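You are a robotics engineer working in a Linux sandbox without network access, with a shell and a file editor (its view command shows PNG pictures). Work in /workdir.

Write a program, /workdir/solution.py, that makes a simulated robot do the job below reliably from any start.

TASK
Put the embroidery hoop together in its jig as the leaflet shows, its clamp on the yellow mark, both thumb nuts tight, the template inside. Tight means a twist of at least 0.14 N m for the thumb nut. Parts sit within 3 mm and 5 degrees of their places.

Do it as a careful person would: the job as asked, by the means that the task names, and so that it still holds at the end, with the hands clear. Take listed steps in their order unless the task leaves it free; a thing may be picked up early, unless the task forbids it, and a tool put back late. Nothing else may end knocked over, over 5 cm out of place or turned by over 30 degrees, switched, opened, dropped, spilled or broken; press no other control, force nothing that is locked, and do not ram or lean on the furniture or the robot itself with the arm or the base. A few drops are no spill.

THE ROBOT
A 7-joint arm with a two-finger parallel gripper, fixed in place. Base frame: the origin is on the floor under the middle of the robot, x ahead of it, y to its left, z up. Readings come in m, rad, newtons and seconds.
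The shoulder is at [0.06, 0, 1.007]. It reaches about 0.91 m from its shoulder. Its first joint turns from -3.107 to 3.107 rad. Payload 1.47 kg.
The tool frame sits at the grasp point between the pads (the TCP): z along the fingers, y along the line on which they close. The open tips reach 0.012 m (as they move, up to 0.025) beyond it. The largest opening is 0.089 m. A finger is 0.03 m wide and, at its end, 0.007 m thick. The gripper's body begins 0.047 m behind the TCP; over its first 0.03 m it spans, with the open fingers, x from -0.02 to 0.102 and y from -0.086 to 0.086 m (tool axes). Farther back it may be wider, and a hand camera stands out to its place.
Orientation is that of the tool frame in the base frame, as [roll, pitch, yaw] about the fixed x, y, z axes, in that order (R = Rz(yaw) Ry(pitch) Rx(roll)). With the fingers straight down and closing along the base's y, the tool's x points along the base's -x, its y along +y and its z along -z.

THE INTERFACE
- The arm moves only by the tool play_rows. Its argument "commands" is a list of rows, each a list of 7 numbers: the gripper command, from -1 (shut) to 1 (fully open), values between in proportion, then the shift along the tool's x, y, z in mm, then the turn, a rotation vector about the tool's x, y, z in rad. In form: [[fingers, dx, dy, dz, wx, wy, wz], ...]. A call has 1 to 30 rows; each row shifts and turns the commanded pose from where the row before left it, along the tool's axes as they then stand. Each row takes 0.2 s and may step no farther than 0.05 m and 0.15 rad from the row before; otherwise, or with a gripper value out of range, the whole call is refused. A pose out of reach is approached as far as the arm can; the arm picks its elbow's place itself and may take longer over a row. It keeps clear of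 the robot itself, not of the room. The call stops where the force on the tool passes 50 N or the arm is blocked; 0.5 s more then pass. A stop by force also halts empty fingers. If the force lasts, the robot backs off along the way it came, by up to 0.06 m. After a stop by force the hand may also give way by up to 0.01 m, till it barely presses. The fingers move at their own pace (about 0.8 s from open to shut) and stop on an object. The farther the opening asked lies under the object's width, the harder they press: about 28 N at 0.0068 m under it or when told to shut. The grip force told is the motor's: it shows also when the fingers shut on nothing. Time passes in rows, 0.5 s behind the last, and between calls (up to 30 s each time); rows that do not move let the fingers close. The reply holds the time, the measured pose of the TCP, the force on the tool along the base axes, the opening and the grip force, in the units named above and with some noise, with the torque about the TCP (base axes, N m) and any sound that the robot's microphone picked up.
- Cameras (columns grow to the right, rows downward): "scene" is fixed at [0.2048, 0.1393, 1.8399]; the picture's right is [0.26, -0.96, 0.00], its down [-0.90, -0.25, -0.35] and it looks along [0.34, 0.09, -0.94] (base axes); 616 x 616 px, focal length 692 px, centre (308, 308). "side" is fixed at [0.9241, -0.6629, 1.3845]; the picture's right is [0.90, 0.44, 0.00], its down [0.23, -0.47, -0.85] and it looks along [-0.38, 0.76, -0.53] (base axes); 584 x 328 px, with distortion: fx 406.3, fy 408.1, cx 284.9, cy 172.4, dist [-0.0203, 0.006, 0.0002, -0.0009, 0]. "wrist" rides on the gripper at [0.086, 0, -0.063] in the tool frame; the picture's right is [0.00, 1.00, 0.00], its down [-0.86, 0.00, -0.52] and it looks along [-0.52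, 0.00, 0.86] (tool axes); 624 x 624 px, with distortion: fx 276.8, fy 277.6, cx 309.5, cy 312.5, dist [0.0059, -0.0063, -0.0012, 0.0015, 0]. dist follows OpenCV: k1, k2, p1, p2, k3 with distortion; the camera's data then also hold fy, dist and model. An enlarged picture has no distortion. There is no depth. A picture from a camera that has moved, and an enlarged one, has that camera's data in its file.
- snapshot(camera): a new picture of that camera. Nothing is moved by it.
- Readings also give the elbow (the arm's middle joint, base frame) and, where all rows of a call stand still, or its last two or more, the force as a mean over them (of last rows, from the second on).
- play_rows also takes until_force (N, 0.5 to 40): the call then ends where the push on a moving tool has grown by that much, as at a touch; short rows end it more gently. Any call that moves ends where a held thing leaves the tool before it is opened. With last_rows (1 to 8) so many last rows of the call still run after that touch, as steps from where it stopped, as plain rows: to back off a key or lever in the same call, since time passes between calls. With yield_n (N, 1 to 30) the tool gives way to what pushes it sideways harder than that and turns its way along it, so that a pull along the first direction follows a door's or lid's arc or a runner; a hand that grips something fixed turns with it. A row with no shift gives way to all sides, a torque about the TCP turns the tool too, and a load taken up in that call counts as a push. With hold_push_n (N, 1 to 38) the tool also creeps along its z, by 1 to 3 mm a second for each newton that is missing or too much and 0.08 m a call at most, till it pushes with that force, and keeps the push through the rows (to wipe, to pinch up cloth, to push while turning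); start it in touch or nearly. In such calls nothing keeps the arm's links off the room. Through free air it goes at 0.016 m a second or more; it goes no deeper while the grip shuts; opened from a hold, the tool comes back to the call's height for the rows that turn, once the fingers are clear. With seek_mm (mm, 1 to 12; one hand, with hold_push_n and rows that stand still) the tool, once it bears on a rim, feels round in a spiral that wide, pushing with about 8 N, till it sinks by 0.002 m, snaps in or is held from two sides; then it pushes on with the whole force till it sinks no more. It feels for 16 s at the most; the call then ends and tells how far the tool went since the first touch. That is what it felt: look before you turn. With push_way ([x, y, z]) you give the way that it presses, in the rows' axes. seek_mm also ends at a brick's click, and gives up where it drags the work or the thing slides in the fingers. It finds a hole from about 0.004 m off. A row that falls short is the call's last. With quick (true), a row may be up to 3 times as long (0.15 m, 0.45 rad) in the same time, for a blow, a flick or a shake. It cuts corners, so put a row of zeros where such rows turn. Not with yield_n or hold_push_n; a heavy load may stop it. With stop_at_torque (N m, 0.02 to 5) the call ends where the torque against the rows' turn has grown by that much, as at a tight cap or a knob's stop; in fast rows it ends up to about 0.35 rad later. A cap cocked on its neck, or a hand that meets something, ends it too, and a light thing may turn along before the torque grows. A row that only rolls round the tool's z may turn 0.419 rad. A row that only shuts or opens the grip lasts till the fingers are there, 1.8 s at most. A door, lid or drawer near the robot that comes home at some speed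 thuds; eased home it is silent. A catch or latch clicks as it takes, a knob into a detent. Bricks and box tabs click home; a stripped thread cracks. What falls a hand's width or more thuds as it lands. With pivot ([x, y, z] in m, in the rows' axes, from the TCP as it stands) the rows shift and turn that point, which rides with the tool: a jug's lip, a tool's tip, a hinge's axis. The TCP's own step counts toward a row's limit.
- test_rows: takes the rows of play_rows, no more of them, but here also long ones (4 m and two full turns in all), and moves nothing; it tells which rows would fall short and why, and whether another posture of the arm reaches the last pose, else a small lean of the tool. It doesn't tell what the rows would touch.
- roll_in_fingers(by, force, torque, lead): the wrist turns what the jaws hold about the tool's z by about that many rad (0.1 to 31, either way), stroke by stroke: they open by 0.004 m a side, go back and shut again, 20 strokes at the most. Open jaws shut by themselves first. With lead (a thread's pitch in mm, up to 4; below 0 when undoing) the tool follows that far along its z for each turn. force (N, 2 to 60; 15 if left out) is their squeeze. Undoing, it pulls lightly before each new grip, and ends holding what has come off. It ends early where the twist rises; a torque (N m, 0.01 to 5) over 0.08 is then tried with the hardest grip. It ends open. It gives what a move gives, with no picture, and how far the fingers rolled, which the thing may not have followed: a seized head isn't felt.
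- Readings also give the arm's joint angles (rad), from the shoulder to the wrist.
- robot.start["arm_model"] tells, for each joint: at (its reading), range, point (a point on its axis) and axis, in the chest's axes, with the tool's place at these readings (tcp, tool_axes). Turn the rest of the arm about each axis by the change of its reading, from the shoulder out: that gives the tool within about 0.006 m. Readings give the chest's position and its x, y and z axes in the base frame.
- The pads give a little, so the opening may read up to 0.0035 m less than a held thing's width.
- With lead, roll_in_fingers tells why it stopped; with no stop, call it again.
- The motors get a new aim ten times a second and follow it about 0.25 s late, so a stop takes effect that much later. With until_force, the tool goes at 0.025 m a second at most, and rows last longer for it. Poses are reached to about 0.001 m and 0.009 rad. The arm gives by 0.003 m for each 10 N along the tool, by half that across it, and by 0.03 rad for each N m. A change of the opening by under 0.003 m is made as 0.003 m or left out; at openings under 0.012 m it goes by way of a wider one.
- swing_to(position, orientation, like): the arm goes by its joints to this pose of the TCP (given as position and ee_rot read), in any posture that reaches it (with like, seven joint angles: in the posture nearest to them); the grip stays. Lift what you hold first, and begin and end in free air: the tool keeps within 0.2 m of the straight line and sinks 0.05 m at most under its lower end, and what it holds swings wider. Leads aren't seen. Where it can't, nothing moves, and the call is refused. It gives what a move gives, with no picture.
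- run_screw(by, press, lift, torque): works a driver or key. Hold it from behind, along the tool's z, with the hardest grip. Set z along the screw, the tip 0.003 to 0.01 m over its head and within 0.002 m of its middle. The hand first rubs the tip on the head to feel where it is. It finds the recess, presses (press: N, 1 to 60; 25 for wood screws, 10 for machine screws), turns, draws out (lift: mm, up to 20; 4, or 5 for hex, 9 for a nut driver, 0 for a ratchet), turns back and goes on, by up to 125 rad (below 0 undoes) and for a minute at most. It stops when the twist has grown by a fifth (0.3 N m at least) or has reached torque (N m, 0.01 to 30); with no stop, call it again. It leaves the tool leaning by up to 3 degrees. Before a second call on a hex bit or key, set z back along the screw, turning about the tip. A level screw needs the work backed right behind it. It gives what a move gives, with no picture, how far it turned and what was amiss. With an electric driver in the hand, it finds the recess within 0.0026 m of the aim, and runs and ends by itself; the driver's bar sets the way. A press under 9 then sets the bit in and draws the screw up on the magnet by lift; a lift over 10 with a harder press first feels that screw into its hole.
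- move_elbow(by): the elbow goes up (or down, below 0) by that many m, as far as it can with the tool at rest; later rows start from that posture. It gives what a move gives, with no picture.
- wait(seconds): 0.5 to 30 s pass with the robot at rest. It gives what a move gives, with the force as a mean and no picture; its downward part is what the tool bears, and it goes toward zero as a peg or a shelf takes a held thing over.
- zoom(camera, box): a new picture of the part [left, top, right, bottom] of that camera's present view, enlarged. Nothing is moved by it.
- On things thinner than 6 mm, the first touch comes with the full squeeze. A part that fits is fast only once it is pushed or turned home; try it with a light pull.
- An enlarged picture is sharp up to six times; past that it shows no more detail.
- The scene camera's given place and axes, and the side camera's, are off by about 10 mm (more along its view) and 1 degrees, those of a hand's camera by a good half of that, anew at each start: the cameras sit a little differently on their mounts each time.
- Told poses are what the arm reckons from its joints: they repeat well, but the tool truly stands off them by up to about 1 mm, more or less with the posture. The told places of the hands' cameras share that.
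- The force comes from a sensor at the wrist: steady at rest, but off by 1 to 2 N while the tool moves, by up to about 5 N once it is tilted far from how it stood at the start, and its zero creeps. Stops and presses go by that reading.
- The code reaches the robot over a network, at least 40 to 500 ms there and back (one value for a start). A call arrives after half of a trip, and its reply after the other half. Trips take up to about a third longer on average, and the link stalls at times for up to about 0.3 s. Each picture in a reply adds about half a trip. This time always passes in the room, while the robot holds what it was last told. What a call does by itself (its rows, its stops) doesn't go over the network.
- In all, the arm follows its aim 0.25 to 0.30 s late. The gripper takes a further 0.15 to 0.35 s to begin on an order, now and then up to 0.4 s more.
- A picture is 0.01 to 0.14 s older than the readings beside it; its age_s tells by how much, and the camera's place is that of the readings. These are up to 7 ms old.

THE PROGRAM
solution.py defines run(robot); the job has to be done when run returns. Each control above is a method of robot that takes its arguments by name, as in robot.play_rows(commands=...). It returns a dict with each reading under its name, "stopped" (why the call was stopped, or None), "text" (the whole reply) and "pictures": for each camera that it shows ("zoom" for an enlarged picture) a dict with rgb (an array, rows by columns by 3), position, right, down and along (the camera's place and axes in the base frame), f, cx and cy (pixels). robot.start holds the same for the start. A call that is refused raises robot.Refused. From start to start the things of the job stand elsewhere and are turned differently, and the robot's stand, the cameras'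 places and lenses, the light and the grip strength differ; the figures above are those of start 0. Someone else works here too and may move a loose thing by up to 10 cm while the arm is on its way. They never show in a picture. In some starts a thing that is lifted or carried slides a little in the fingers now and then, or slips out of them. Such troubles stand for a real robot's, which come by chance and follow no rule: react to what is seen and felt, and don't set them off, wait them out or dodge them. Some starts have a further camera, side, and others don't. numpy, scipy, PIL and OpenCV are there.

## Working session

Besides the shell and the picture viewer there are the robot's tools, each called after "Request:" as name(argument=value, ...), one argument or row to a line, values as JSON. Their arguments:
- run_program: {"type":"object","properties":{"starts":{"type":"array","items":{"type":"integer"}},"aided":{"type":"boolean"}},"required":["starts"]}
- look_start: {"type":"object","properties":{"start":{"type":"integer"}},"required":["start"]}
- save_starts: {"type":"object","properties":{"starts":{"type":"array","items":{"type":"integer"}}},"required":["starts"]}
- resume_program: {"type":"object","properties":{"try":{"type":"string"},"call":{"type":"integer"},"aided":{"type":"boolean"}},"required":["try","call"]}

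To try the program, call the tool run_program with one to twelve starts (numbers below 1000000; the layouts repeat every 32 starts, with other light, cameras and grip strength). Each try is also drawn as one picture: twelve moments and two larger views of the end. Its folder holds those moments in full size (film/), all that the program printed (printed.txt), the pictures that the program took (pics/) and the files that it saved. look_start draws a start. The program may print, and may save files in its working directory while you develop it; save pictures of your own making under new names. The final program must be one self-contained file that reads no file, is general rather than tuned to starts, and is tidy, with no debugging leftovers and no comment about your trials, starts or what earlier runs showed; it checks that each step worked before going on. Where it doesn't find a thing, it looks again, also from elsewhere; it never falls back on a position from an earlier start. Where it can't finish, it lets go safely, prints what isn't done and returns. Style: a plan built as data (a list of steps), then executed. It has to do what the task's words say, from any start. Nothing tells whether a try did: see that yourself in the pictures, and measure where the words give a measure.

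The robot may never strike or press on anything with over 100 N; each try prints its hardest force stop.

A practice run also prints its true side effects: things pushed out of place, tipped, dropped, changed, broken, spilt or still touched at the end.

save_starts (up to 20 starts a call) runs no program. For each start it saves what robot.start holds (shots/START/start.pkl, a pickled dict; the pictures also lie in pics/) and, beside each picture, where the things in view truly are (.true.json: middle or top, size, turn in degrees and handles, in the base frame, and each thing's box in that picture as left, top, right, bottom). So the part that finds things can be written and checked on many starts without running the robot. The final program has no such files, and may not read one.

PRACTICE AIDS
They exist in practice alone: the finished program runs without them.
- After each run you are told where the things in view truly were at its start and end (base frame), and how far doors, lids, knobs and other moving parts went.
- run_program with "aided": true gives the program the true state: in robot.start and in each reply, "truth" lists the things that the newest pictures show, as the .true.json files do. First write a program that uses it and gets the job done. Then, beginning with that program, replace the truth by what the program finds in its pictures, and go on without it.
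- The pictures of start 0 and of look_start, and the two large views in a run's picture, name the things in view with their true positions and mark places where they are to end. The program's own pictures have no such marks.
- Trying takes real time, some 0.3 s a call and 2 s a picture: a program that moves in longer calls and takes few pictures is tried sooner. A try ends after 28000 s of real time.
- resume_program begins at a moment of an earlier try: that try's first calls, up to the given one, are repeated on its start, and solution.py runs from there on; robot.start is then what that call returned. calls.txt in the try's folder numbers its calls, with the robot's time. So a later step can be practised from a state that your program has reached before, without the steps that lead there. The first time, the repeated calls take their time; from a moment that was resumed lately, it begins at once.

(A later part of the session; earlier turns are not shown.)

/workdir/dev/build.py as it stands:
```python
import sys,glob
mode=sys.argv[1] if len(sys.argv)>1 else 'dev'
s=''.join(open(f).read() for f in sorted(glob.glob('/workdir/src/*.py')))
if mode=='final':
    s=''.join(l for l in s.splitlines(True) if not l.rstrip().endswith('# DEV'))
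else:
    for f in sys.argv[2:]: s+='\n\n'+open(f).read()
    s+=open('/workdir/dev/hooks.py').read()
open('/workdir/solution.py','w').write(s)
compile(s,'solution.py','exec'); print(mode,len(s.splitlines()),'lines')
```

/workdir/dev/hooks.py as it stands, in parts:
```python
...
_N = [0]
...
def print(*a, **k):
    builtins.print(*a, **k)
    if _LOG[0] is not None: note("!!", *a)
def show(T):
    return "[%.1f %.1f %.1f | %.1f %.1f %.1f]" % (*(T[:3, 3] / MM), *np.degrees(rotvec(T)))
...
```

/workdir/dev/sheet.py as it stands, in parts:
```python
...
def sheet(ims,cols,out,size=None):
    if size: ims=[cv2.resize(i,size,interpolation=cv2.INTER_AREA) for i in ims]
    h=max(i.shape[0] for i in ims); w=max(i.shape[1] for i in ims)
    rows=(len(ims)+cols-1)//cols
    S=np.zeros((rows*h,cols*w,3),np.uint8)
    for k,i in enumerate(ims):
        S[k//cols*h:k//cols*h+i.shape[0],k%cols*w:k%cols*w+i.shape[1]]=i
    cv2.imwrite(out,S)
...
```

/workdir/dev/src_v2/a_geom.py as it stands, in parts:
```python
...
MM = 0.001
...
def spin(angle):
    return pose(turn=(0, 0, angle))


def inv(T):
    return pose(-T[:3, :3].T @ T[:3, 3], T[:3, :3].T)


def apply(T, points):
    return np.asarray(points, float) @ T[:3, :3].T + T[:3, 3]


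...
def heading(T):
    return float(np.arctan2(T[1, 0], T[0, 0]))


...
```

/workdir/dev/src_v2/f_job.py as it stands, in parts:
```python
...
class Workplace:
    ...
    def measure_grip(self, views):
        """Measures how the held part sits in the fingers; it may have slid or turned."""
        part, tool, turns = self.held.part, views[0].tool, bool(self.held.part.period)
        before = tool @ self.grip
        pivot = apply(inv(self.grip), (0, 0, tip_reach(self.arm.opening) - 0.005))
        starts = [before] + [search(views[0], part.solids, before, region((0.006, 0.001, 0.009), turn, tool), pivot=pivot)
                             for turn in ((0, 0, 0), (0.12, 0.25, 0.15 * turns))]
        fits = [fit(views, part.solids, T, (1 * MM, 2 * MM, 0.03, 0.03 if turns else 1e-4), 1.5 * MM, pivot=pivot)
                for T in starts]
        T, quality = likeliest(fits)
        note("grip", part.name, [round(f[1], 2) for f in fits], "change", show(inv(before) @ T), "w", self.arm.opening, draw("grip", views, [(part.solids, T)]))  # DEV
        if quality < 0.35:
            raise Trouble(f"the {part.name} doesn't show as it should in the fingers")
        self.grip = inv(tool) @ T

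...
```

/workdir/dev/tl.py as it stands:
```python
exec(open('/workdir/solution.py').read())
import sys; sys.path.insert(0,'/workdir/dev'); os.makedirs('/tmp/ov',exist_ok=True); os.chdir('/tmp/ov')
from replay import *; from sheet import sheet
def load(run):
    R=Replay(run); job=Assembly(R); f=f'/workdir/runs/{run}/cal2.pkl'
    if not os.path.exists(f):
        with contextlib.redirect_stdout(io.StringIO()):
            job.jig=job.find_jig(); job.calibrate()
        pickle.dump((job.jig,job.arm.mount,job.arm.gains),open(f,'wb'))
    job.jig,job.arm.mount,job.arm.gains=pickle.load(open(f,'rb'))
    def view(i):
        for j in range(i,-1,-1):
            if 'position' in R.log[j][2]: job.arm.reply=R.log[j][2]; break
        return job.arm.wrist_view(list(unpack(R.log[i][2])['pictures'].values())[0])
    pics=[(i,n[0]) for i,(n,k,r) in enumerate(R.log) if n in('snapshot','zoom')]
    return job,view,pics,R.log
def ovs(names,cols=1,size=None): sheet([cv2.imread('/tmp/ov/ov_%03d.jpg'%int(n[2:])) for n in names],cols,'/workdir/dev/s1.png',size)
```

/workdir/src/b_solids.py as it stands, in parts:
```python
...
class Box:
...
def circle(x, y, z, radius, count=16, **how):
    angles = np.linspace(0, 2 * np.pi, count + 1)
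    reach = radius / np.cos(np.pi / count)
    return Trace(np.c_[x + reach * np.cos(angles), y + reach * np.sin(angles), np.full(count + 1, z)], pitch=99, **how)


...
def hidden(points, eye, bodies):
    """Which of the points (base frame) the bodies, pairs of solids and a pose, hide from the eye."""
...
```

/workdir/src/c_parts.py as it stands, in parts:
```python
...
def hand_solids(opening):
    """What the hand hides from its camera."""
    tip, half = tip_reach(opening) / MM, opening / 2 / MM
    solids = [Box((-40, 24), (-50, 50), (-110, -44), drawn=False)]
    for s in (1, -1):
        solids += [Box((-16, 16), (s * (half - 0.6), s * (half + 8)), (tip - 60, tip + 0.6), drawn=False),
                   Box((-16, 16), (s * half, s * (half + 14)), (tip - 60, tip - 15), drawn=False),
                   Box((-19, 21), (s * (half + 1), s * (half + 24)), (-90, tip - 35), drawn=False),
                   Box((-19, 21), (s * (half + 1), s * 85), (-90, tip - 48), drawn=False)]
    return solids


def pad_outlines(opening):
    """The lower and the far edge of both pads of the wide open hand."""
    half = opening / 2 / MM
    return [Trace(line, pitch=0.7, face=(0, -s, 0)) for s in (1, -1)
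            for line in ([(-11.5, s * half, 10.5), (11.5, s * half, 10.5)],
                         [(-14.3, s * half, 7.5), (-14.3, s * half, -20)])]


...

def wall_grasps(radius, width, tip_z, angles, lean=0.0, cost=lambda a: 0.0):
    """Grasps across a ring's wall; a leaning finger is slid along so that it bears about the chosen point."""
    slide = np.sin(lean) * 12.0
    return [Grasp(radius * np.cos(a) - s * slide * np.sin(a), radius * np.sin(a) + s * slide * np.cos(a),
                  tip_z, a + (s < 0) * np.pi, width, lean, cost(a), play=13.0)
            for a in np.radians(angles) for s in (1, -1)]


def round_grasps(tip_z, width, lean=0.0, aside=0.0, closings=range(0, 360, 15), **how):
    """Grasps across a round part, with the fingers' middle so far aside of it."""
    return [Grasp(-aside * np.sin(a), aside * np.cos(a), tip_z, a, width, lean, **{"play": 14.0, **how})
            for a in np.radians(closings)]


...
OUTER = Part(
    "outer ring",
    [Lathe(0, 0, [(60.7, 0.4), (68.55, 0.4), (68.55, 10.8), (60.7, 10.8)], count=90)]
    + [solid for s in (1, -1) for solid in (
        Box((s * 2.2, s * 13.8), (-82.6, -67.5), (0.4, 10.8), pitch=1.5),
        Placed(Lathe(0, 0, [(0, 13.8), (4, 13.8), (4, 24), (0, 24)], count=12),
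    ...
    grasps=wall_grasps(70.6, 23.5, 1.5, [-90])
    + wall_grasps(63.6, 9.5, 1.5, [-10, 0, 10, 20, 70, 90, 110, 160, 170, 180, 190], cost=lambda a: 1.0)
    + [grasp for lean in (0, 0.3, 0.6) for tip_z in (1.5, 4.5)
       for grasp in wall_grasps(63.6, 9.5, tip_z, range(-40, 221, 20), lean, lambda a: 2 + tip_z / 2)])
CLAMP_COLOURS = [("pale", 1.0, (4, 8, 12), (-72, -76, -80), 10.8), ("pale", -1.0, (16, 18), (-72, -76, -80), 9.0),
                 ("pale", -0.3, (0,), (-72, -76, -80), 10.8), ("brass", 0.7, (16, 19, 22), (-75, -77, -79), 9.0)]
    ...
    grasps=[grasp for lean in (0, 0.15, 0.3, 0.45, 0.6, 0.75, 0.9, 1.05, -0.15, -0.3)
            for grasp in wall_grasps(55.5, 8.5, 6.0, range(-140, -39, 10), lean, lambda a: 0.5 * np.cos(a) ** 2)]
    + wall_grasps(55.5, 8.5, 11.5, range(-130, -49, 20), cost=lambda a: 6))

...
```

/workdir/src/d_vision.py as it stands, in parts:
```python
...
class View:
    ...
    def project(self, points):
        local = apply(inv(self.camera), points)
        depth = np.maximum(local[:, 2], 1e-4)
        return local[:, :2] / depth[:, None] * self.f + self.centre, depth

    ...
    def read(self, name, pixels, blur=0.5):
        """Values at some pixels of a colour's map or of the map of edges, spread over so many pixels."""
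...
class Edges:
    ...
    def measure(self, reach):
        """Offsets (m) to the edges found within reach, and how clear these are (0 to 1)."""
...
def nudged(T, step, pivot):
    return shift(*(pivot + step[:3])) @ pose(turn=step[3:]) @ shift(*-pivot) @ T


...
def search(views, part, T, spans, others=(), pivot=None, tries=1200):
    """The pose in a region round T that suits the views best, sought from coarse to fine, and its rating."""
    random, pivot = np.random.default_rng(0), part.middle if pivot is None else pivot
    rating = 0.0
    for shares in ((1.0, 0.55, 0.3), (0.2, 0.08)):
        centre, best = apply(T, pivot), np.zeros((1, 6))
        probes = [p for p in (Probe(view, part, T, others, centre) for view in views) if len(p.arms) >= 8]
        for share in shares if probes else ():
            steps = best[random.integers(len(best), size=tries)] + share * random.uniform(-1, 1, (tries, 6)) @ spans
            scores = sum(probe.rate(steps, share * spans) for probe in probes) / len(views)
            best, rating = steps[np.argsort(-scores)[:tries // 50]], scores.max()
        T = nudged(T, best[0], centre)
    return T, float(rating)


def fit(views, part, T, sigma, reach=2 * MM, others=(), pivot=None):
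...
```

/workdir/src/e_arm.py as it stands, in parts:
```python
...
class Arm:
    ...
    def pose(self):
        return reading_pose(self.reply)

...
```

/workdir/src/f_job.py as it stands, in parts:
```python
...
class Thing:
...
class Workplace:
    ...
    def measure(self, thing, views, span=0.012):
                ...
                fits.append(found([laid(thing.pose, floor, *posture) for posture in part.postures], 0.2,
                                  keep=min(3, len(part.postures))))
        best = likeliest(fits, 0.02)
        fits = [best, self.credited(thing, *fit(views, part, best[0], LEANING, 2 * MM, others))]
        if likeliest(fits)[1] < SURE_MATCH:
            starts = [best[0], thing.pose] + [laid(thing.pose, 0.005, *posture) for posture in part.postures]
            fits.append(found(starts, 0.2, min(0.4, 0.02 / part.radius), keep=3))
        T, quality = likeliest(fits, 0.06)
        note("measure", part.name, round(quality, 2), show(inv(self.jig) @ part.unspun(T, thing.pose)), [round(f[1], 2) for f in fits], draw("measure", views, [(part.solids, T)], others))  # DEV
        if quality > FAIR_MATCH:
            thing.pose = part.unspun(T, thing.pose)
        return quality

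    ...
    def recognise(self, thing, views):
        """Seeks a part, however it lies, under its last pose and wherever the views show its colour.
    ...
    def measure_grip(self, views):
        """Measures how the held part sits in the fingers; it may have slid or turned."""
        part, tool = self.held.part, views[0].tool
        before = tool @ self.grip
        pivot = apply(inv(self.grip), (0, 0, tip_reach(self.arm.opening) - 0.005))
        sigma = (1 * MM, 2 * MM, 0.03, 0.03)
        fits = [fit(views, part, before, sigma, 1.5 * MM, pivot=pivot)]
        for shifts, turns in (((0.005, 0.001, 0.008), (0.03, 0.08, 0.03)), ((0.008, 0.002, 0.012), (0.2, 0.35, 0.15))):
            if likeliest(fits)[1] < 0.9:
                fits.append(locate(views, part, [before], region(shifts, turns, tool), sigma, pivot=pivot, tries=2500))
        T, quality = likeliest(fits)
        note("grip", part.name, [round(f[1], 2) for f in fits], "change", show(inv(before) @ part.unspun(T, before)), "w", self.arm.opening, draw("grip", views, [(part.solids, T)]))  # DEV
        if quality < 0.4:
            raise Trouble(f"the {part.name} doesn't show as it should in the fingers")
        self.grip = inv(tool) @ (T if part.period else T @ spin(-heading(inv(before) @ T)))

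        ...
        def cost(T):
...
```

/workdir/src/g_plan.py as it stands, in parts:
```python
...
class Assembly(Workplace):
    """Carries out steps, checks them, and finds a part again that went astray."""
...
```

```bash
            arm.settle(goal, (0, 0, tip_reach(0.022)))
            if stops == 2:
                arm.shut()
                return
            if turned > 70:
                break
            rolled, tight = arm.screw(2.0 if stops else 13.0, FIRM_TWIST if turned < 45 else LEAST_TWIST)
            turned, stops = turned + rolled, stops + 1 if tight else 0
        raise Trouble("the thumb nut doesn't get tight")

    def sits(self, step, thing, directions):
        """Looks whether a part is in its seat, in doubt from further sides (None: from where the hand is)."""
        part = step.part
        for direction in directions:
            if direction is not None:
                self.stand_over(apply(step.seat, part.middle * [1, 1, 0]), direction, 0.07)
            views = self.pictures_of(apply(self.seat(step), part.corners))
            self.track_base(step, views, (part.solids, self.seat(step)))
            seat, others = self.seat(step), self.bodies(thing)
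            flat = locate(views, part, [seat], region((0.003, 0.003, 0), (0, 0, 0.1 * bool(part.period))), FLAT, others)
            T, quality = likeliest([flat, fit(views, part, flat[0], LEANING, 2 * MM, others)], 0.08)
            note("check", part.name, round(quality, 2), show(inv(seat) @ T), "jig", show(inv(self.jig @ step.seat) @ T), draw("check", views, [(part.solids, T)], others))  # DEV
            if quality > FAIR_MATCH and self.is_at_seat(step, T, 1.6 * MM):
                thing.pose = shift(*T[:2, 3], seat[2, 3]) @ spin(heading(T))
                return True
        return False

    def fetch(self, step, wanted):
        """The loose part for a step that lies nearest its seat; the board is surveyed if none is known."""
        if not any(t.part is step.part for t in self.loose):
            self.survey(wanted, (0.0, 0.9, -0.9)[self.surveys % 3], 0.02 * (self.surveys % 2 and self.surveys > 1))
            self.surveys += 1
        things = [t for t in self.loose if t.part is step.part]
        if not things:
            raise Trouble(f"no {step.part.name} is in sight")
        return min(things, key=lambda t: norm(t.middle - apply(self.seat(step), step.part.middle)))

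    def do(self, step, wanted):
        """Puts a part in its seat and checks it, or lays it down for a better grasp."""
        thing = self.fetch(step, wanted)
        if self.is_at_seat(step, thing.pose, step.caught if step.screwed else 1.6 * MM):
            self.lose_track(thing)
        else:
            free = shift(z=step.free) @ self.seat(step)
            seat = self.pick(thing, [free @ turn for turn in step.turns])
            if seat is None:
                self.put_aside()
                return
            self.put_in(step, inv(free) @ seat)
        if step.screwed:
            self.screw_down(step, thing)
        self.let_go()
        if not self.sits(step, thing, (0.4, 2.7) if step.part is OUTER else (None, 0.4, 2.7)):
            raise Trouble(f"the {step.part.name} isn't in its seat")
        self.placed[step], self.astray = thing, None

    def free_hand(self):
        """Lays down what the hand still holds, or notes where a part left it, and rises."""
        arm = self.arm
        if self.held is not None:
            arm.held_width = None
            arm.shut()
            if arm.opening > MM:
                arm.held_width = arm.opening
                self.rise(0.012 * UP)
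                self.put_aside()
                return
        if self.held is not None or self.lack_of_height(arm.aim) > 3 * MM:
            self.let_go()

    def recover(self):
        """Frees the hand, finds a part that is astray and makes sure of those in the jig."""
        self.free_hand()
        thing = self.astray
        if thing is not None:
            found = self.look_for(thing)
            self.astray = None
            if found:
                self.loose.append(thing)
            else:
                self.loose = []
                self.mistaken.append(thing)
            if not found or norm(thing.middle - self.jig[:3, 3]) < 0.15:
                self.audit()

    def audit(self):
        """Checks the parts in the jig; one that is out of its seat counts as not done."""
        for step, thing in reversed(list(self.placed.items())):
            self.arm.open_to(FULL_OPENING)
            self.stand_over((0, 0, 0), np.pi / 2, 0.09)
            if not self.sits(step, thing, (None, 0.4, 2.7)):
                self.astray = self.placed.pop(step)
                raise Trouble(f"the {step.part.name} is out of its seat")

    def carry_out(self, steps):
        """Finds the jig, does the steps in their order and checks the whole; tries again after a trouble."""
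        calibrated = False
        for _ in range(MOST_TRIES):
            try:
                if not calibrated:
                    self.jig = self.find_jig()
                    self.calibrate()
                    calibrated = True
                self.recover()
                waiting = [step for step in steps if step not in self.placed]
                if not waiting:
                    self.audit()
                    return
                note("==", waiting[0].words, self.arm.reply["time"])  # DEV
                self.do(waiting[0], [step.part for step in waiting])
            except Trouble as trouble:
                print(f"Trouble: {trouble}")

    def withdraw(self):
        """Leaves the hand empty and well above the work."""
        for move in (self.free_hand, lambda: self.travel(self.lookout(self.kinematics.bearing(self.jig)))):
            try:
                move()
            except Trouble as trouble:
                print(f"Trouble: {trouble}")


def plan():
    """The leaflet's steps."""
    on_ear = [spin(turn) @ shift(STUD_X * MM, 0, EAR_TOP * MM) for turn in (0, np.pi)]
    on_arm = [seat @ shift(z=ARM_THICKNESS * MM) for seat in on_ear]
    return [
        Step("the outer ring in the jig, its clamp on the yellow mark", OUTER, shift(), None, 1.3, entry=10, caught=5),
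        Step("the inner ring in the outer ring", INNER, shift(), OUTER, 0.8, entry=11, caught=9, free=6.5),
        Step("the right arm on its ear", ARM, on_ear[0], INNER, 0.7, entry=12, caught=3),
        Step("the left arm on its ear", ARM, on_ear[1], INNER, 0.7, entry=12, caught=3),
        Step("the right thumb nut, tight", NUT, on_arm[0], INNER, 0.3, entry=9.5, caught=7.3, screwed=True),
        Step("the left thumb nut, tight", NUT, on_arm[1], INNER, 0.3, entry=9.5, caught=7.3, screwed=True),
        Step("the template inside the hoop", TEMPLATE, shift(), INNER, 1.0, entry=17.5, caught=4),
    ]


def run(robot):
    job, steps = Assembly(robot), plan()
    job.carry_out(steps)
    if job.jig is not None:
        job.withdraw()
    for step in steps:
        if step not in job.placed:
            print(f"Not done: {step.words}")
E
python dev/build.py dev && sed -i 's/job.find_jig(); job.calibrate()/job.jig=job.find_jig(); job.calibrate()/' dev/tl.py && sed -i 's/\[shift(z=st.free)@S for S in job.seats(st)\]/[shift(z=st.free)@job.seat(st)@S for S in st.turns]/' dev/t3.py && (time python dev/t3.py | awk '/^--/{printf "\n%s: ",$2;next}{printf "%s %s %s/%s | ",$2,$(NF-10),$(NF-1),$NF}') && python dev/t1.py
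```

```text
dev 1803 lines

0: outer 0.89 -0.07/1.15 | inner 3.16 0.37/0.79 | hoop 1.68 0.67/1.04 | hoop 2.31 0.74/-1.75 | thumb 0.24 0.14/0.57 | thumb 0.27 -0.05/0.8 | template 0.01 0.33/0.15 | 
1: outer 1.08 -1.38/1.15 | inner 1.35 1.51/1.17 | hoop 1.68 0.67/1.04 | hoop 2.31 0.74/-1.75 | thumb 0.25 0.4/0.57 | thumb 0.27 -0.07/0.8 | template 0.31 1.77/-0.11 | 
2: outer 0.89 0.1/1.15 | inner 3.2 -0.57/0.92 | hoop 1.68 0.67/1.04 | hoop 2.31 0.74/-1.75 | thumb 0.24 -0.07/0.57 | thumb 0.5 1.36/1.06 | template 0.6 -2.12/0.15 | 
3: outer 1.03 -1.2/1.11 | inner 2.72 -0.59/-1.64 | hoop 1.87 0.58/0.99 | hoop 2.09 0.67/-1.76 | thumb 0.23 0.06/0.53 | thumb 0.27 0.15/0.78 | template 0.0 -0.07/0.12 | 
4: outer 0.9 -0.18/1.19 | inner 3.16 0.21/0.83 | hoop 1.91 0.73/1.07 | hoop 1.91 -2.34/1.41 | thumb 0.24 -0.09/0.6 | thumb 0.27 0.14/0.82 | template 0.18 1.27/-0.08 | 
5: outer 0.93 -0.16/1.29 | inner 3.98 -0.4/-1.47 | hoop 1.73 0.84/1.17 | hoop 1.78 -2.24/1.49 | thumb 0.25 0.08/0.7 | thumb 0.29 0.06/0.91 | template 0.0 0.2/0.01 | 
6: outer 1.23 1.01/-1.93 | inner 1.51 1.73/0.46 | hoop 1.89 0.63/1.06 | hoop 2.07 0.72/-1.66 | thumb 0.25 -0.23/0.61 | thumb 0.29 -0.23/0.88 | template 0.0 0.0/0.21 | 
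7: outer 1.14 -1.33/1.43 | inner 1.2 0.69/1.05 | hoop 2.07 -2.28/-1.88 | hoop 1.29 -2.2/1.66 | thumb 0.27 -0.15/0.8 | thumb 0.31 -0.13/-1.04 | template 0.0 0.06/0.14 | 
8: outer 0.94 0.01/1.36 | inner 1.26 0.94/0.8 | hoop 1.69 -2.29/-1.93 | hoop 1.76 -2.22/1.57 | thumb 0.26 -0.07/0.74 | thumb 0.3 -0.04/0.98 | template 0.0 -0.06/0.07 | 
9: outer 1.15 0.32/-1.95 | inner 2.66 -0.23/-1.57 | hoop 1.91 0.73/1.07 | hoop 1.91 -2.34/1.4 | thumb 0.24 -0.0/0.6 | thumb 0.27 0.16/0.82 | template 0.25 1.58/-0.08 | 
10: outer 1.1 -0.13/-1.85 | inner 2.72 -0.5/-1.85 | hoop 1.73 0.84/1.17 | hoop 1.78 -2.24/1.49 | thumb 0.26 0.18/0.7 | thumb 0.29 -0.25/0.91 | template 0.0 0.08/0.01 | 
11: outer 1.13 -0.38/-1.9 | inner 1.16 0.41/1.25 | hoop 1.91 0.71/1.1 | hoop 1.97 -2.35/1.49 | thumb 0.25 0.08/0.64 | thumb 0.29 0.26/0.89 | template 0.0 -0.1/-0.02 | 
12: outer 1.36 1.52/-1.93 | inner 1.41 -0.71/-1.92 | hoop 1.89 0.63/1.06 | hoop 2.07 0.72/-1.66 | thumb 0.24 -0.18/0.61 | thumb 0.28 -0.04/0.88 | template 0.23 -1.53/-0.05 | 
13: outer 3.58 1.62/-0.43 | inner 3.9 0.63/0.64 | hoop 1.91 0.73/1.07 | hoop 1.91 -2.34/1.41 | thumb 0.24 0.12/0.6 | thumb 0.27 0.04/0.82 | template 0.32 1.8/-0.08 | 
14: outer 0.94 0.15/1.34 | inner 2.03 0.53/-1.12 | hoop 1.94 0.79/1.18 | hoop 1.73 -2.28/1.57 | thumb 0.26 0.12/0.72 | thumb 0.3 -0.02/0.97 | template 0.63 -1.23/0.06 | 
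15: outer 1.24 -0.74/-2.07 | inner 3.79 0.21/0.91 | hoop 1.87 0.62/0.97 | hoop 2.12 0.69/-1.84 | thumb 0.23 0.06/0.5 | thumb 0.26 0.12/0.72 | template 0.0 0.07/0.08 | 
real	0m47.633s
user	0m47.323s
sys	0m0.172s
Traceback (most recent call last):
  File "/workdir/dev/t1.py", line 7, in <module>
    T,q=spot_jig(v,.762)
        ~~~~~~~~^^^^^^^^
  File "/workdir/src/d_vision.py", line 334, in spot_jig
    found = fit([view], JIG, T, (0.01, 0.01, 0.015, 0.05), reach=4 * MM)
  File "/workdir/src/d_vision.py", line 205, in fit
    return T, match(views, part, T, others)
              ~~~~~^^^^^^^^^^^^^^^^^^^^^^^^
  File "/workdir/src/d_vision.py", line 224, in match
    LAST[:] = len(hits) / max(whole, 1), tint  # DEV
    ^^^^
NameError: name 'LAST' is not defined
```

```bash
cd /workdir && sed -i '/LAST\[:\]/d' src/d_vision.py && python dev/build.py dev && python dev/t1.py; cat > dev/u2.py <<'E'
exec(open('/workdir/dev/tl.py').read())
job,view,pics,L=load('010_start13'); print([p for p in pics if 55<p[0]<100])
os.system('grep -n "outer\|grip\|check" /workdir/runs/010_start13/log.txt | head -20 | cut -c1-170')
E
python dev/u2.py
```

```text
dev 1802 lines
0 scene q0.85 [  5.   2. -13.] -1.0 0.8s | wrist q0.83 [ 3.  3. -9.] -0.3 0.9s | side q0.87 [ -7.  -4. -14.] 0.4 0.7s
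1 scene q0.00 - 0.1s | wrist q0.88 [ -3.  12. -10.] 0.2 0.9s | side q0.70 [ 1. -7.  2.] 0.0 0.8s
2 scene q0.81 [ 0.  4. 18.] -0.2 0.8s | wrist q0.84 [ 7. -3. -9.] -0.4 1.0s | side q0.80 [ 11.  -3. -15.] -0.0 0.8s
3 scene q0.84 [ 4. 34. -6.] 0.5 0.8s | wrist q0.93 [-5.  7. -3.] 0.1 1.0s | side q0.84 [12. 12. 10.] -0.0 0.8s
4 scene q0.79 [ 16.  -8. -14.] -0.4 0.8s | wrist q0.87 [10.  0. -8.] -0.3 1.0s | side q0.77 [ 4.  2. 16.] -0.4 0.8s
5 scene q0.88 [-26.  14.  -1.] 0.2 0.8s | wrist q0.74 [  6.  -0. -10.] -0.4 1.0s | side q0.86 [-9. 19. 17.] -0.2 0.8s
6 scene q0.78 [-16.  -4.   2.] 1.4 0.8s | wrist q0.89 [-1. 13.  5.] -0.4 1.1s | side q0.78 [  8.   4. -12.] 0.4 0.8s
7 scene q0.85 [30. 22.  1.] -0.0 0.8s | wrist q0.82 [  2.   0. -11.] -0.5 1.0s | side q0.88 [  8.  -7. -16.] -0.4 0.8s
8 scene q0.86 [  6.   5. -32.] 0.2 0.8s | wrist q0.86 [ 5.  3. -5.] 0.6 1.0s | side q0.88 [  0.  -7. -13.] -0.6 0.8s
9 scene q0.88 [24.  6. -5.] -0.9 0.8s | wrist q0.82 [-3. -4. -5.] -0.0 1.0s | side q0.71 [-18. -10. -11.] 0.5 0.8s
10 scene q0.84 [ 8.  1. -2.] 0.7 0.8s | wrist q0.90 [-1. -7.  4.] 0.0 0.9s | side q0.87 [  2.   7. -12.] 0.3 0.8s
11 scene q0.77 [-13.  19. -12.] 1.5 0.8s | wrist q0.90 [-2. -7.  7.] 0.3 1.0s | side q0.76 [ 5. 13.  4.] -0.7 0.8s
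12 scene q0.71 [  9. -19. -27.] 1.0 0.8s | wrist q0.89 [-1.  2. -1.] 0.3 1.8s | side q0.84 [ -7.   2. -10.] -0.1 0.9s
13 scene q0.79 [ 13. -17.  -6.] -0.3 0.9s | wrist q0.85 [-1.  3. -4.] -0.7 1.1s | side q0.79 [ 1. -2. -7.] 0.2 0.8s
14 scene q0.65 [-18.   4.   3.] 0.3 0.8s | wrist q0.82 [-15.  -4.  -8.] 0.7 1.0s | side q0.77 [ 12.   6. -16.] -0.7 0.8s
15 scene q0.79 [14. -3. -4.] 0.6 0.8s | wrist q0.00 - 0.2s | side q0.73 [ -2. -11. -10.] 0.4 0.8s
2:== the outer ring in the jig, its clamp on the yellow mark 42.0
6:survey outer ring 0.94 [-295.0 -70.0 -16.0 | -0.0 -0.0 -95.0]
10:choose outer ring 2.58 lean 0.0 at [-62.6 -11.   26. ] rolls 1.62 -0.43
11:measure outer ring 0.81 [-295.1 -68.6 -15.6 | -0.1 -0.1 -95.6] [0.81, 0.82] ov1
12:measure outer ring 0.81 [-295.0 -68.3 -15.8 | -0.1 -0.0 -97.4] [0.81, 0.82] ov2
13:shut outer ring 0.0092 28.1 [-0.1, 0.1, 0.2] [-0.5 -0.3 -0.3 | -0.0 0.2 0.1]
14:grip outer ring [0.88, 0.89, 0.88] change [-0.6 -0.9 0.1 | 0.1 -0.0 -0.5] w 0.0092 ov3
17:measure outer ring 0.64 [-248.3 -57.3 -15.6 | -0.1 -0.2 -76.7] [0.22, 0.22, 0.64, 0.64, 0.64, 0.63, 0.65] ov4
18:measure outer ring 0.64 [-248.3 -57.3 -15.6 | -0.1 -0.2 -79.7] [0.19, 0.18, 0.64, 0.63, 0.64, 0.47, 0.63] ov5
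19:measure outer ring 0.25 [-240.9 -54.0 -0.0 | -0.3 7.9 -64.6] [0.12, 0.14, 0.25, 0.25, 0.26, 0.28, 0.21] ov6
20:measure outer ring 0.77 [-248.3 -57.4 -15.7 | -0.1 -0.1 -88.9] [0.77, 0.77] ov7
21:== the outer ring in the jig, its clamp on the yellow mark 114.9
22:choose outer ring 2.34 lean 0.0 at [62.6 11.  26. ] rolls 1.41 -0.6
23:measure outer ring 0.83 [-248.4 -57.1 -15.9 | -0.1 -0.1 -88.6] [0.83, 0.84] ov8
24:measure outer ring 0.8 [-248.5 -56.9 -15.8 | -0.1 0.0 -90.8] [0.8, 0.8] ov9
25:shut outer ring 0.0092 28.3 [0.0, 0.0, 0.0] [-0.4 0.4 -0.3 | -0.0 0.0 -0.1]
26:grip outer ring [0.85, 0.85, 0.86] change [0.8 -0.3 -0.3 | 0.2 0.1 0.3] w 0.0092 ov10
27:grip outer ring [0.38, 0.39, 0.55] change [-0.9 2.2 -1.1 | 5.5 2.9 -4.9] w 0.0088 ov11
32:check outer ring 0.77 [0.8 -1.1 0.4 | -0.4 -0.0 -1.8] ov13
33:== the inner ring in the outer ring 181.4
[(56, 's'), (57, 'z'), (58, 'z'), (59, 'z'), (60, 'z'), (64, 's'), (65, 'z'), (69, 's'), (70, 'z'), (77, 's'), (78, 'z'), (83, 's'), (84, 'z'), (94, 's'), (95, 'z')]/workdir/dev/u2.py:3: SyntaxWarning: invalid escape sequence '\|'
  os.system('grep -n "outer\|grip\|check" /workdir/runs/010_start13/log.txt | head -20 | cut -c1-170')
```

```bash
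cd /workdir && cat > dev/u2.py <<'E'
exec(open('/workdir/dev/tl.py').read())
job,view,pics,L=load('010_start13')
J=job.jig
th=Thing(OUTER,J@pose(np.array([-295,-68,30])*MM,np.radians([0,0,-96]))); t=time.time()
g,q=job.recognise(th,[view(56)]); print('recog',q,show(inv(J)@g.pose),time.time()-t)
th=g; job.measure(th,[view(64),view(65)]); job.measure(th,[view(69),view(70)])
v=view(69); job.grip=inv(v.tool)@th.pose; job.held=th
for i in (77,83):
    t=time.time(); job.measure_grip([view(i),view(i+1)]); print(time.time()-t)
vs=[view(94),view(95)]; job.held=None; th.pose=J; job.measure(th,vs)
ovs(['ov%d'%k for k in range(_N[0]-2,_N[0]+1)],2,(800,400))
E
python dev/u2.py
```

```text
measure outer ring 0.71 [-248.0 -57.2 -15.1 | 0.1 0.6 -89.2] [np.float64(0.71), np.float64(0.72), np.float64(0.72)] ov1
measure outer ring 0.72 [-248.3 -57.3 -15.7 | -0.1 -0.0 -88.9] [np.float64(0.72), np.float64(0.71), np.float64(0.71)] ov2
measure outer ring 0.72 [-248.3 -57.3 -15.7 | -0.1 -0.0 -88.9] [np.float64(0.72), np.float64(0.71), np.float64(0.71)] ov3
measure outer ring 0.72 [-248.3 -57.3 -15.7 | -0.1 -0.1 -88.9] [np.float64(0.72), np.float64(0.71), np.float64(0.71)] ov4
recog 0.71659916639328 [-248.3 -57.3 -15.7 | -0.1 -0.0 -88.9] 9.247373342514038
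measure outer ring 0.78 [-248.4 -57.1 -15.9 | -0.1 -0.1 -88.7] [np.float64(0.78), np.float64(0.77), np.float64(0.79)] ov5
measure outer ring 0.8 [-248.5 -56.9 -15.8 | -0.1 0.0 -89.7] [np.float64(0.8), np.float64(0.81)] ov6
grip outer ring [0.85, 0.88, 0.59] change [0.9 -0.1 -0.3 | 0.1 0.2 0.2] w 0.0092 ov7
0.992225170135498
grip outer ring [0.4, 0.84, 0.81] change [0.0 2.0 -6.2 | 8.3 -0.4 1.7] w 0.0088 ov8
1.1322383880615234
measure outer ring 0.87 [0.9 -1.1 0.4 | -0.2 0.0 5.3] [np.float64(0.87), np.float64(0.88)] ov9
```

View /workdir/dev/s1.png

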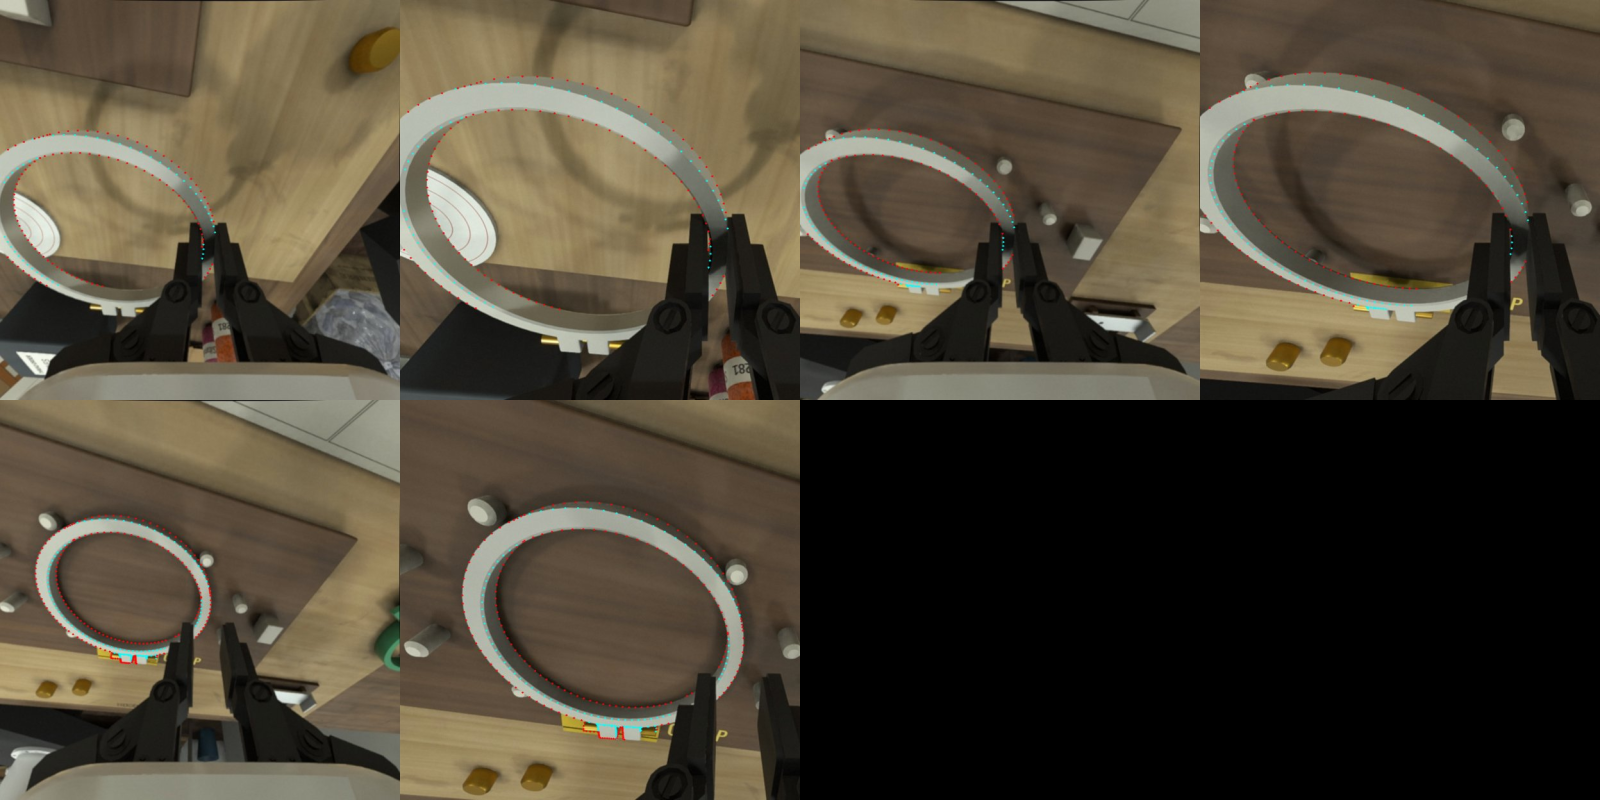

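```bash
cd /workdir && python - <<'E'
import cv2,numpy as np
a=cv2.imread('/tmp/ov/ov_007.jpg')[440:600,624+150:624+450]; b=cv2.imread('/tmp/ov/ov_008.jpg')[400:560,624+150:624+450]
cv2.imwrite('dev/s1.png',cv2.resize(np.hstack([a,b]),None,fx=2,fy=2,interpolation=cv2.INTER_CUBIC))
E
```

```text
(no output)
```

View /workdir/dev/s1.png

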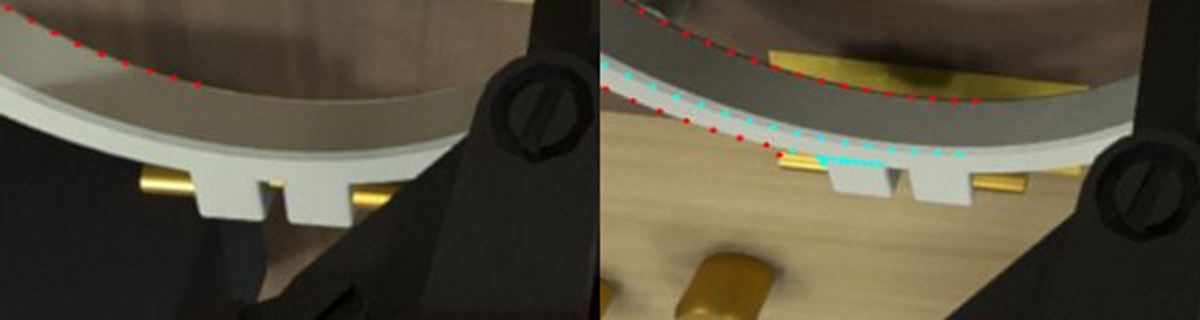

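```bash
cd /workdir && cat > dev/u3.py <<'E'
exec(open('/workdir/dev/tl.py').read())
job,view,pics,L=load('010_start7'); ims=[]; ws=[]
for want in (.008,.022,.040,.088):
    i=min((p[0] for p in pics if p[1]=='s'),key=lambda i:abs(view(i).opening-want)); v=view(i); ws.append(v.opening)
    uu,vv=np.meshgrid(np.arange(624),np.arange(624)); P=apply(v.camera,np.c_[(uu.ravel()-v.centre[0])/v.f,(vv.ravel()-v.centre[1])/v.f,np.ones(uu.size)]*.3)
    h=hidden(P,v.eye,v.hand).reshape(624,624).astype(np.uint8); im=np.ascontiguousarray((255*(v.rgb[...,::-1]/255.)**.6).astype(np.uint8))
    cv2.drawContours(im,cv2.findContours(h,cv2.RETR_LIST,cv2.CHAIN_APPROX_NONE)[0],-1,(0,0,255),1)
    # grid on the plane x=+19 of the tool
    for y in range(-80,1,20):
        for z in range(-60,21,20):
            p=v.project(apply(v.tool,np.array([[19,y,z]])*MM))[0][0]; cv2.circle(im,tuple(p.round().astype(int).tolist()),2,(0,255,0),-1)
    ims.append(im[280:])
print(ws); sheet(ims,2,'/workdir/dev/s1.png')
E
python dev/u3.py
```

```text
[0.0089, 0.0211, 0.04, 0.0888]
```

View /workdir/dev/s1.png

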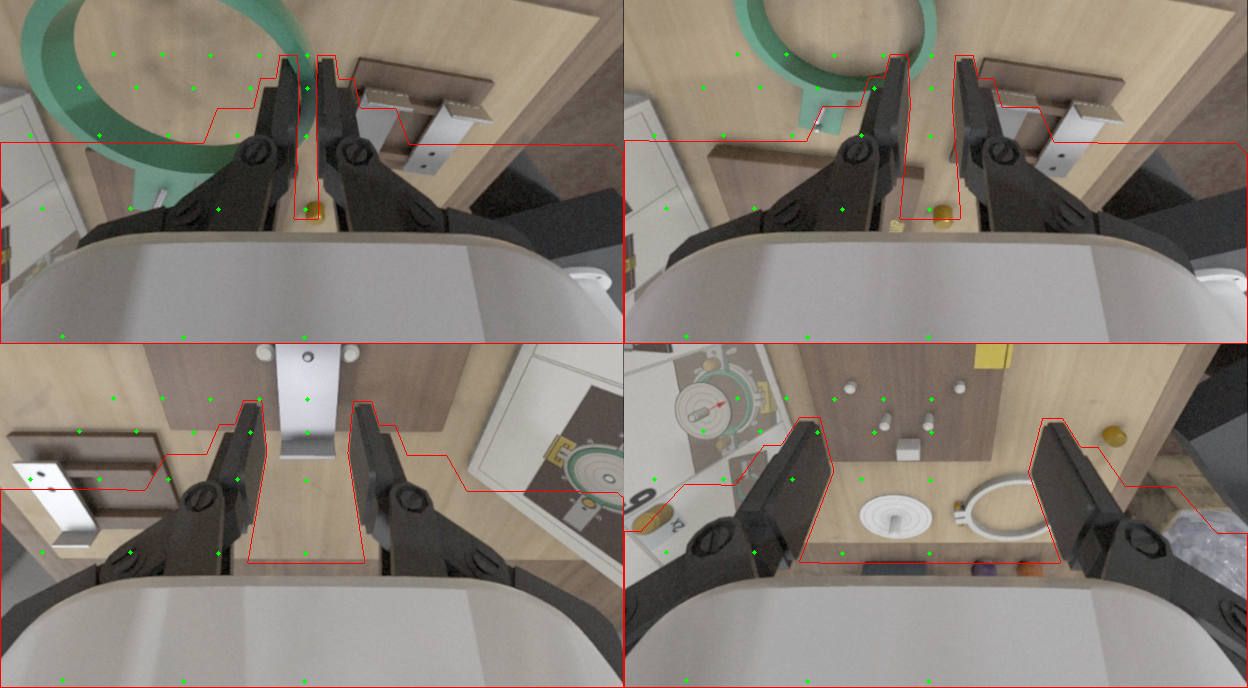

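```bash
cd /workdir && python - <<'E'
s=open('src/c_parts.py').read()
a=s.index('    solids = [Box((-40, 24), (-50, 50)'); b=s.index('def pad_outlines')
s=s[:a]+'''    steps = ((16, 7.5, -0.6), (17, 11.5, 20), (20, 18, 40), (20, 24, 49), (20, 32, 55), (20, 55, 60))
    return [Box((-40, 24), (-55, 55), (-110, -44), drawn=False)] + [
        Box((-x, x), (s * (half - 0.6), s * (half + out)), (-90, tip - back), drawn=False)
        for s in (1, -1) for x, out, back in steps]


'''+s[b:]
open('src/c_parts.py','w').write(s)
E
sed -i 's/\[round(f\[1\], 2) for f in fits\]/[round(float(f[1]), 2) for f in fits]/' src/f_job.py
python dev/build.py dev && python dev/u3.py && python dev/u2.py >/tmp/u2.txt; cat /tmp/u2.txt | cut -c1-120; python dev/u3.py
```

```text
dev 1799 lines
[0.0089, 0.0211, 0.04, 0.0888]
measure outer ring 0.71 [-248.0 -57.2 -15.1 | 0.1 0.6 -89.2] [0.71, 0.72, 0.72] ov1
measure outer ring 0.72 [-248.3 -57.3 -15.7 | -0.1 -0.0 -88.9] [0.72, 0.71, 0.71] ov2
measure outer ring 0.72 [-248.3 -57.3 -15.7 | -0.1 -0.0 -88.9] [0.72, 0.71, 0.71] ov3
measure outer ring 0.72 [-248.3 -57.3 -15.7 | -0.1 -0.1 -88.9] [0.72, 0.71, 0.71] ov4
recog 0.71659916639328 [-248.3 -57.3 -15.7 | -0.1 -0.0 -88.9] 9.904864311218262
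measure outer ring 0.78 [-248.4 -57.1 -15.9 | -0.0 -0.1 -88.7] [0.78, 0.78, 0.78] ov5
measure outer ring 0.78 [-248.5 -56.9 -15.8 | -0.0 0.0 -84.4] [0.78, 0.78, 0.74] ov6
grip outer ring [0.9] change [0.9 -0.1 -0.2 | -0.0 0.1 -2.0] w 0.0092 ov7
0.0899345874786377
grip outer ring [0.3, 0.84, 0.83] change [0.2 2.0 -6.2 | 8.4 -0.7 -1.3] w 0.0088 ov8
1.2162153720855713
measure outer ring 0.87 [0.9 -1.1 0.4 | -0.2 0.1 5.3] [0.87, 0.87] ov9
[0.0089, 0.0211, 0.04, 0.0888]
```

View /workdir/dev/s1.png

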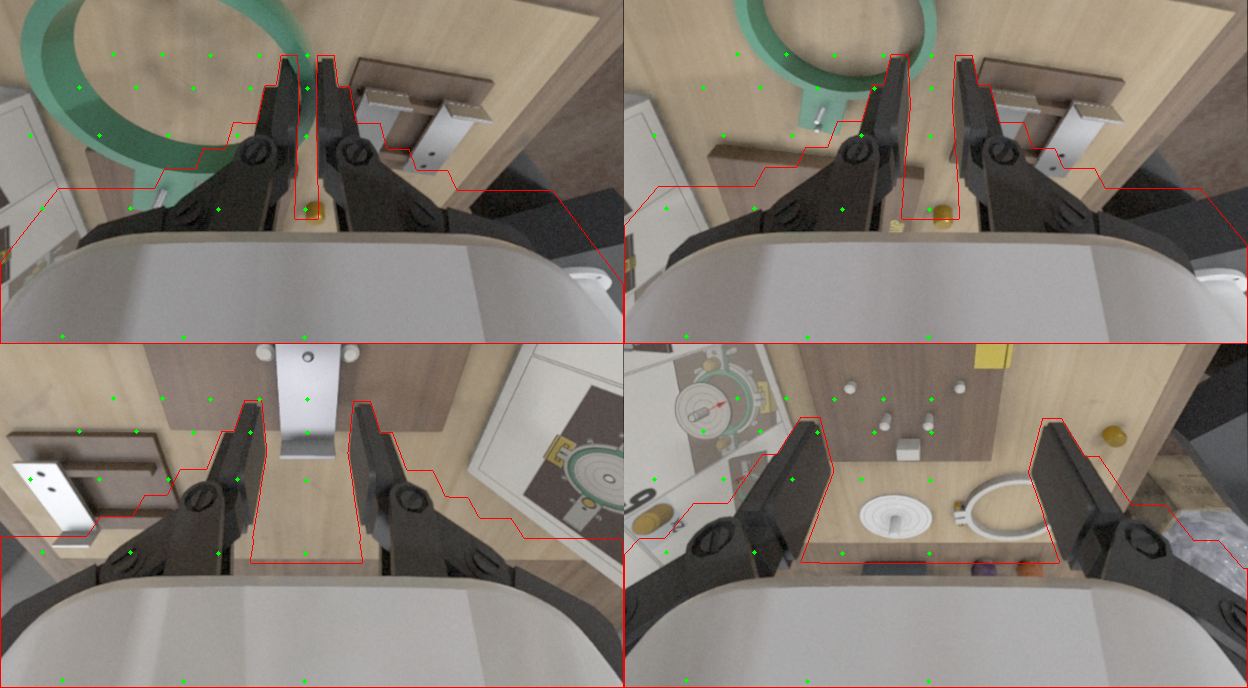

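```bash
cd /workdir && python - <<'E'
def sub(f,a,b,n=1):
    s=open(f).read(); assert s.count(a)>=1,(f,a); open(f,'w').write(s.replace(a,b) if n==0 else s.replace(a,b,n))
f='src/d_vision.py'
sub(f,'''    rating = 0.0
    for shares''','''    first, rating = T, 0.0
    for shares''')
sub(f,'''        T = nudged(T, best[0], centre)
    return T, float(rating)''','''        T = nudged(T, best[0], centre)
    if part is OUTER or not part.period:
        T = T @ spin(-heading(inv(first) @ T))
    return T, float(rating)''')
sub('src/f_job.py','''        self.grip = inv(tool) @ (T if part.period else T @ spin(-heading(inv(before) @ T)))''','''        self.grip = inv(tool) @ T''')
f='src/c_parts.py'
sub(f,'cost=lambda a: 0.0):','cost=lambda a, s: 0.0):')
sub(f,'lean, cost(a), play=13.0)','lean, cost(a, s), play=13.0)')
sub(f,'''    + wall_grasps(63.6, 9.5, 1.5, [-10, 0, 10, 20, 70, 90, 110, 160, 170, 180, 190], cost=lambda a: 1.0)
    + [grasp for lean in (0, 0.3, 0.6) for tip_z in (1.5, 4.5)
       for grasp in wall_grasps(63.6, 9.5, tip_z, range(-40, 221, 20), lean, lambda a: 2 + tip_z / 2)])''',
'''    + [grasp for lean in (0, 0.3, 0.6) for tip_z in (1.5, 4.5)
       for grasp in wall_grasps(63.6, 9.5, tip_z, range(-40, 221, 20 if lean else 10), lean,
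                                lambda a, s: 0.7 * tip_z + 2 * clamp_out_of_sight(a, s))])''')
sub(f,'''def round_grasps(''','''def clamp_out_of_sight(angle, side):
    """Whether the hand's camera loses the outer ring's clamp with that grasp of its wall."""
    return side * np.cos(angle) > 0.3 or np.sin(angle) > 0.55


def round_grasps(''')
sub(f,'lean, lambda a: 0.5 * np.cos(a) ** 2)]','lean, lambda a, s: np.cos(a) ** 2 / 2)]')
sub(f,'cost=lambda a: 6))','cost=lambda a, s: 6))')
E
cat >> dev/hooks.py <<'E'
_carry = Assembly.carry_out
def _carry_out(self, steps):
    try:
        _carry(self, steps)
    finally:
        if self.jig is not None: pickle.dump((self.jig, self.arm.mount, self.arm.gains), open("cal2.pkl", "wb"))
Assembly.carry_out = _carry_out
E
sed -i '/^LAST=/d' dev/hooks.py
python dev/build.py dev && python dev/u2.py | cut -c1-120
```

```text
dev 1812 lines
measure outer ring 0.71 [-248.0 -57.2 -15.1 | 0.1 0.6 -89.2] [0.71, 0.72, 0.72] ov1
measure outer ring 0.72 [-248.3 -57.3 -15.7 | -0.1 -0.1 -88.9] [0.72, 0.71, 0.72] ov2
measure outer ring 0.72 [-248.3 -57.3 -15.7 | -0.1 -0.1 -88.9] [0.72, 0.72, 0.71] ov3
measure outer ring 0.72 [-248.3 -57.3 -15.7 | -0.1 -0.1 -88.9] [0.72, 0.71, 0.71] ov4
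recog 0.71659916639328 [-248.3 -57.3 -15.7 | -0.1 -0.1 -88.9] 10.048644065856934
measure outer ring 0.78 [-248.4 -57.1 -15.9 | -0.0 -0.1 -88.7] [0.78, 0.78, 0.78] ov5
measure outer ring 0.76 [-248.4 -56.9 -15.8 | -0.0 -0.0 -88.7] [0.76, 0.8, 0.78] ov6
grip outer ring [0.79, 0.8, 0.81] change [0.9 -0.1 -0.2 | -0.1 0.1 -1.0] w 0.0092 ov7
1.3280439376831055
grip outer ring [0.27, 0.83, 0.84] change [0.1 2.0 -6.2 | 8.6 -0.3 1.9] w 0.0088 ov8
1.3066022396087646
measure outer ring 0.87 [0.9 -1.1 0.5 | -0.2 0.0 5.3] [0.87, 0.87] ov9
```

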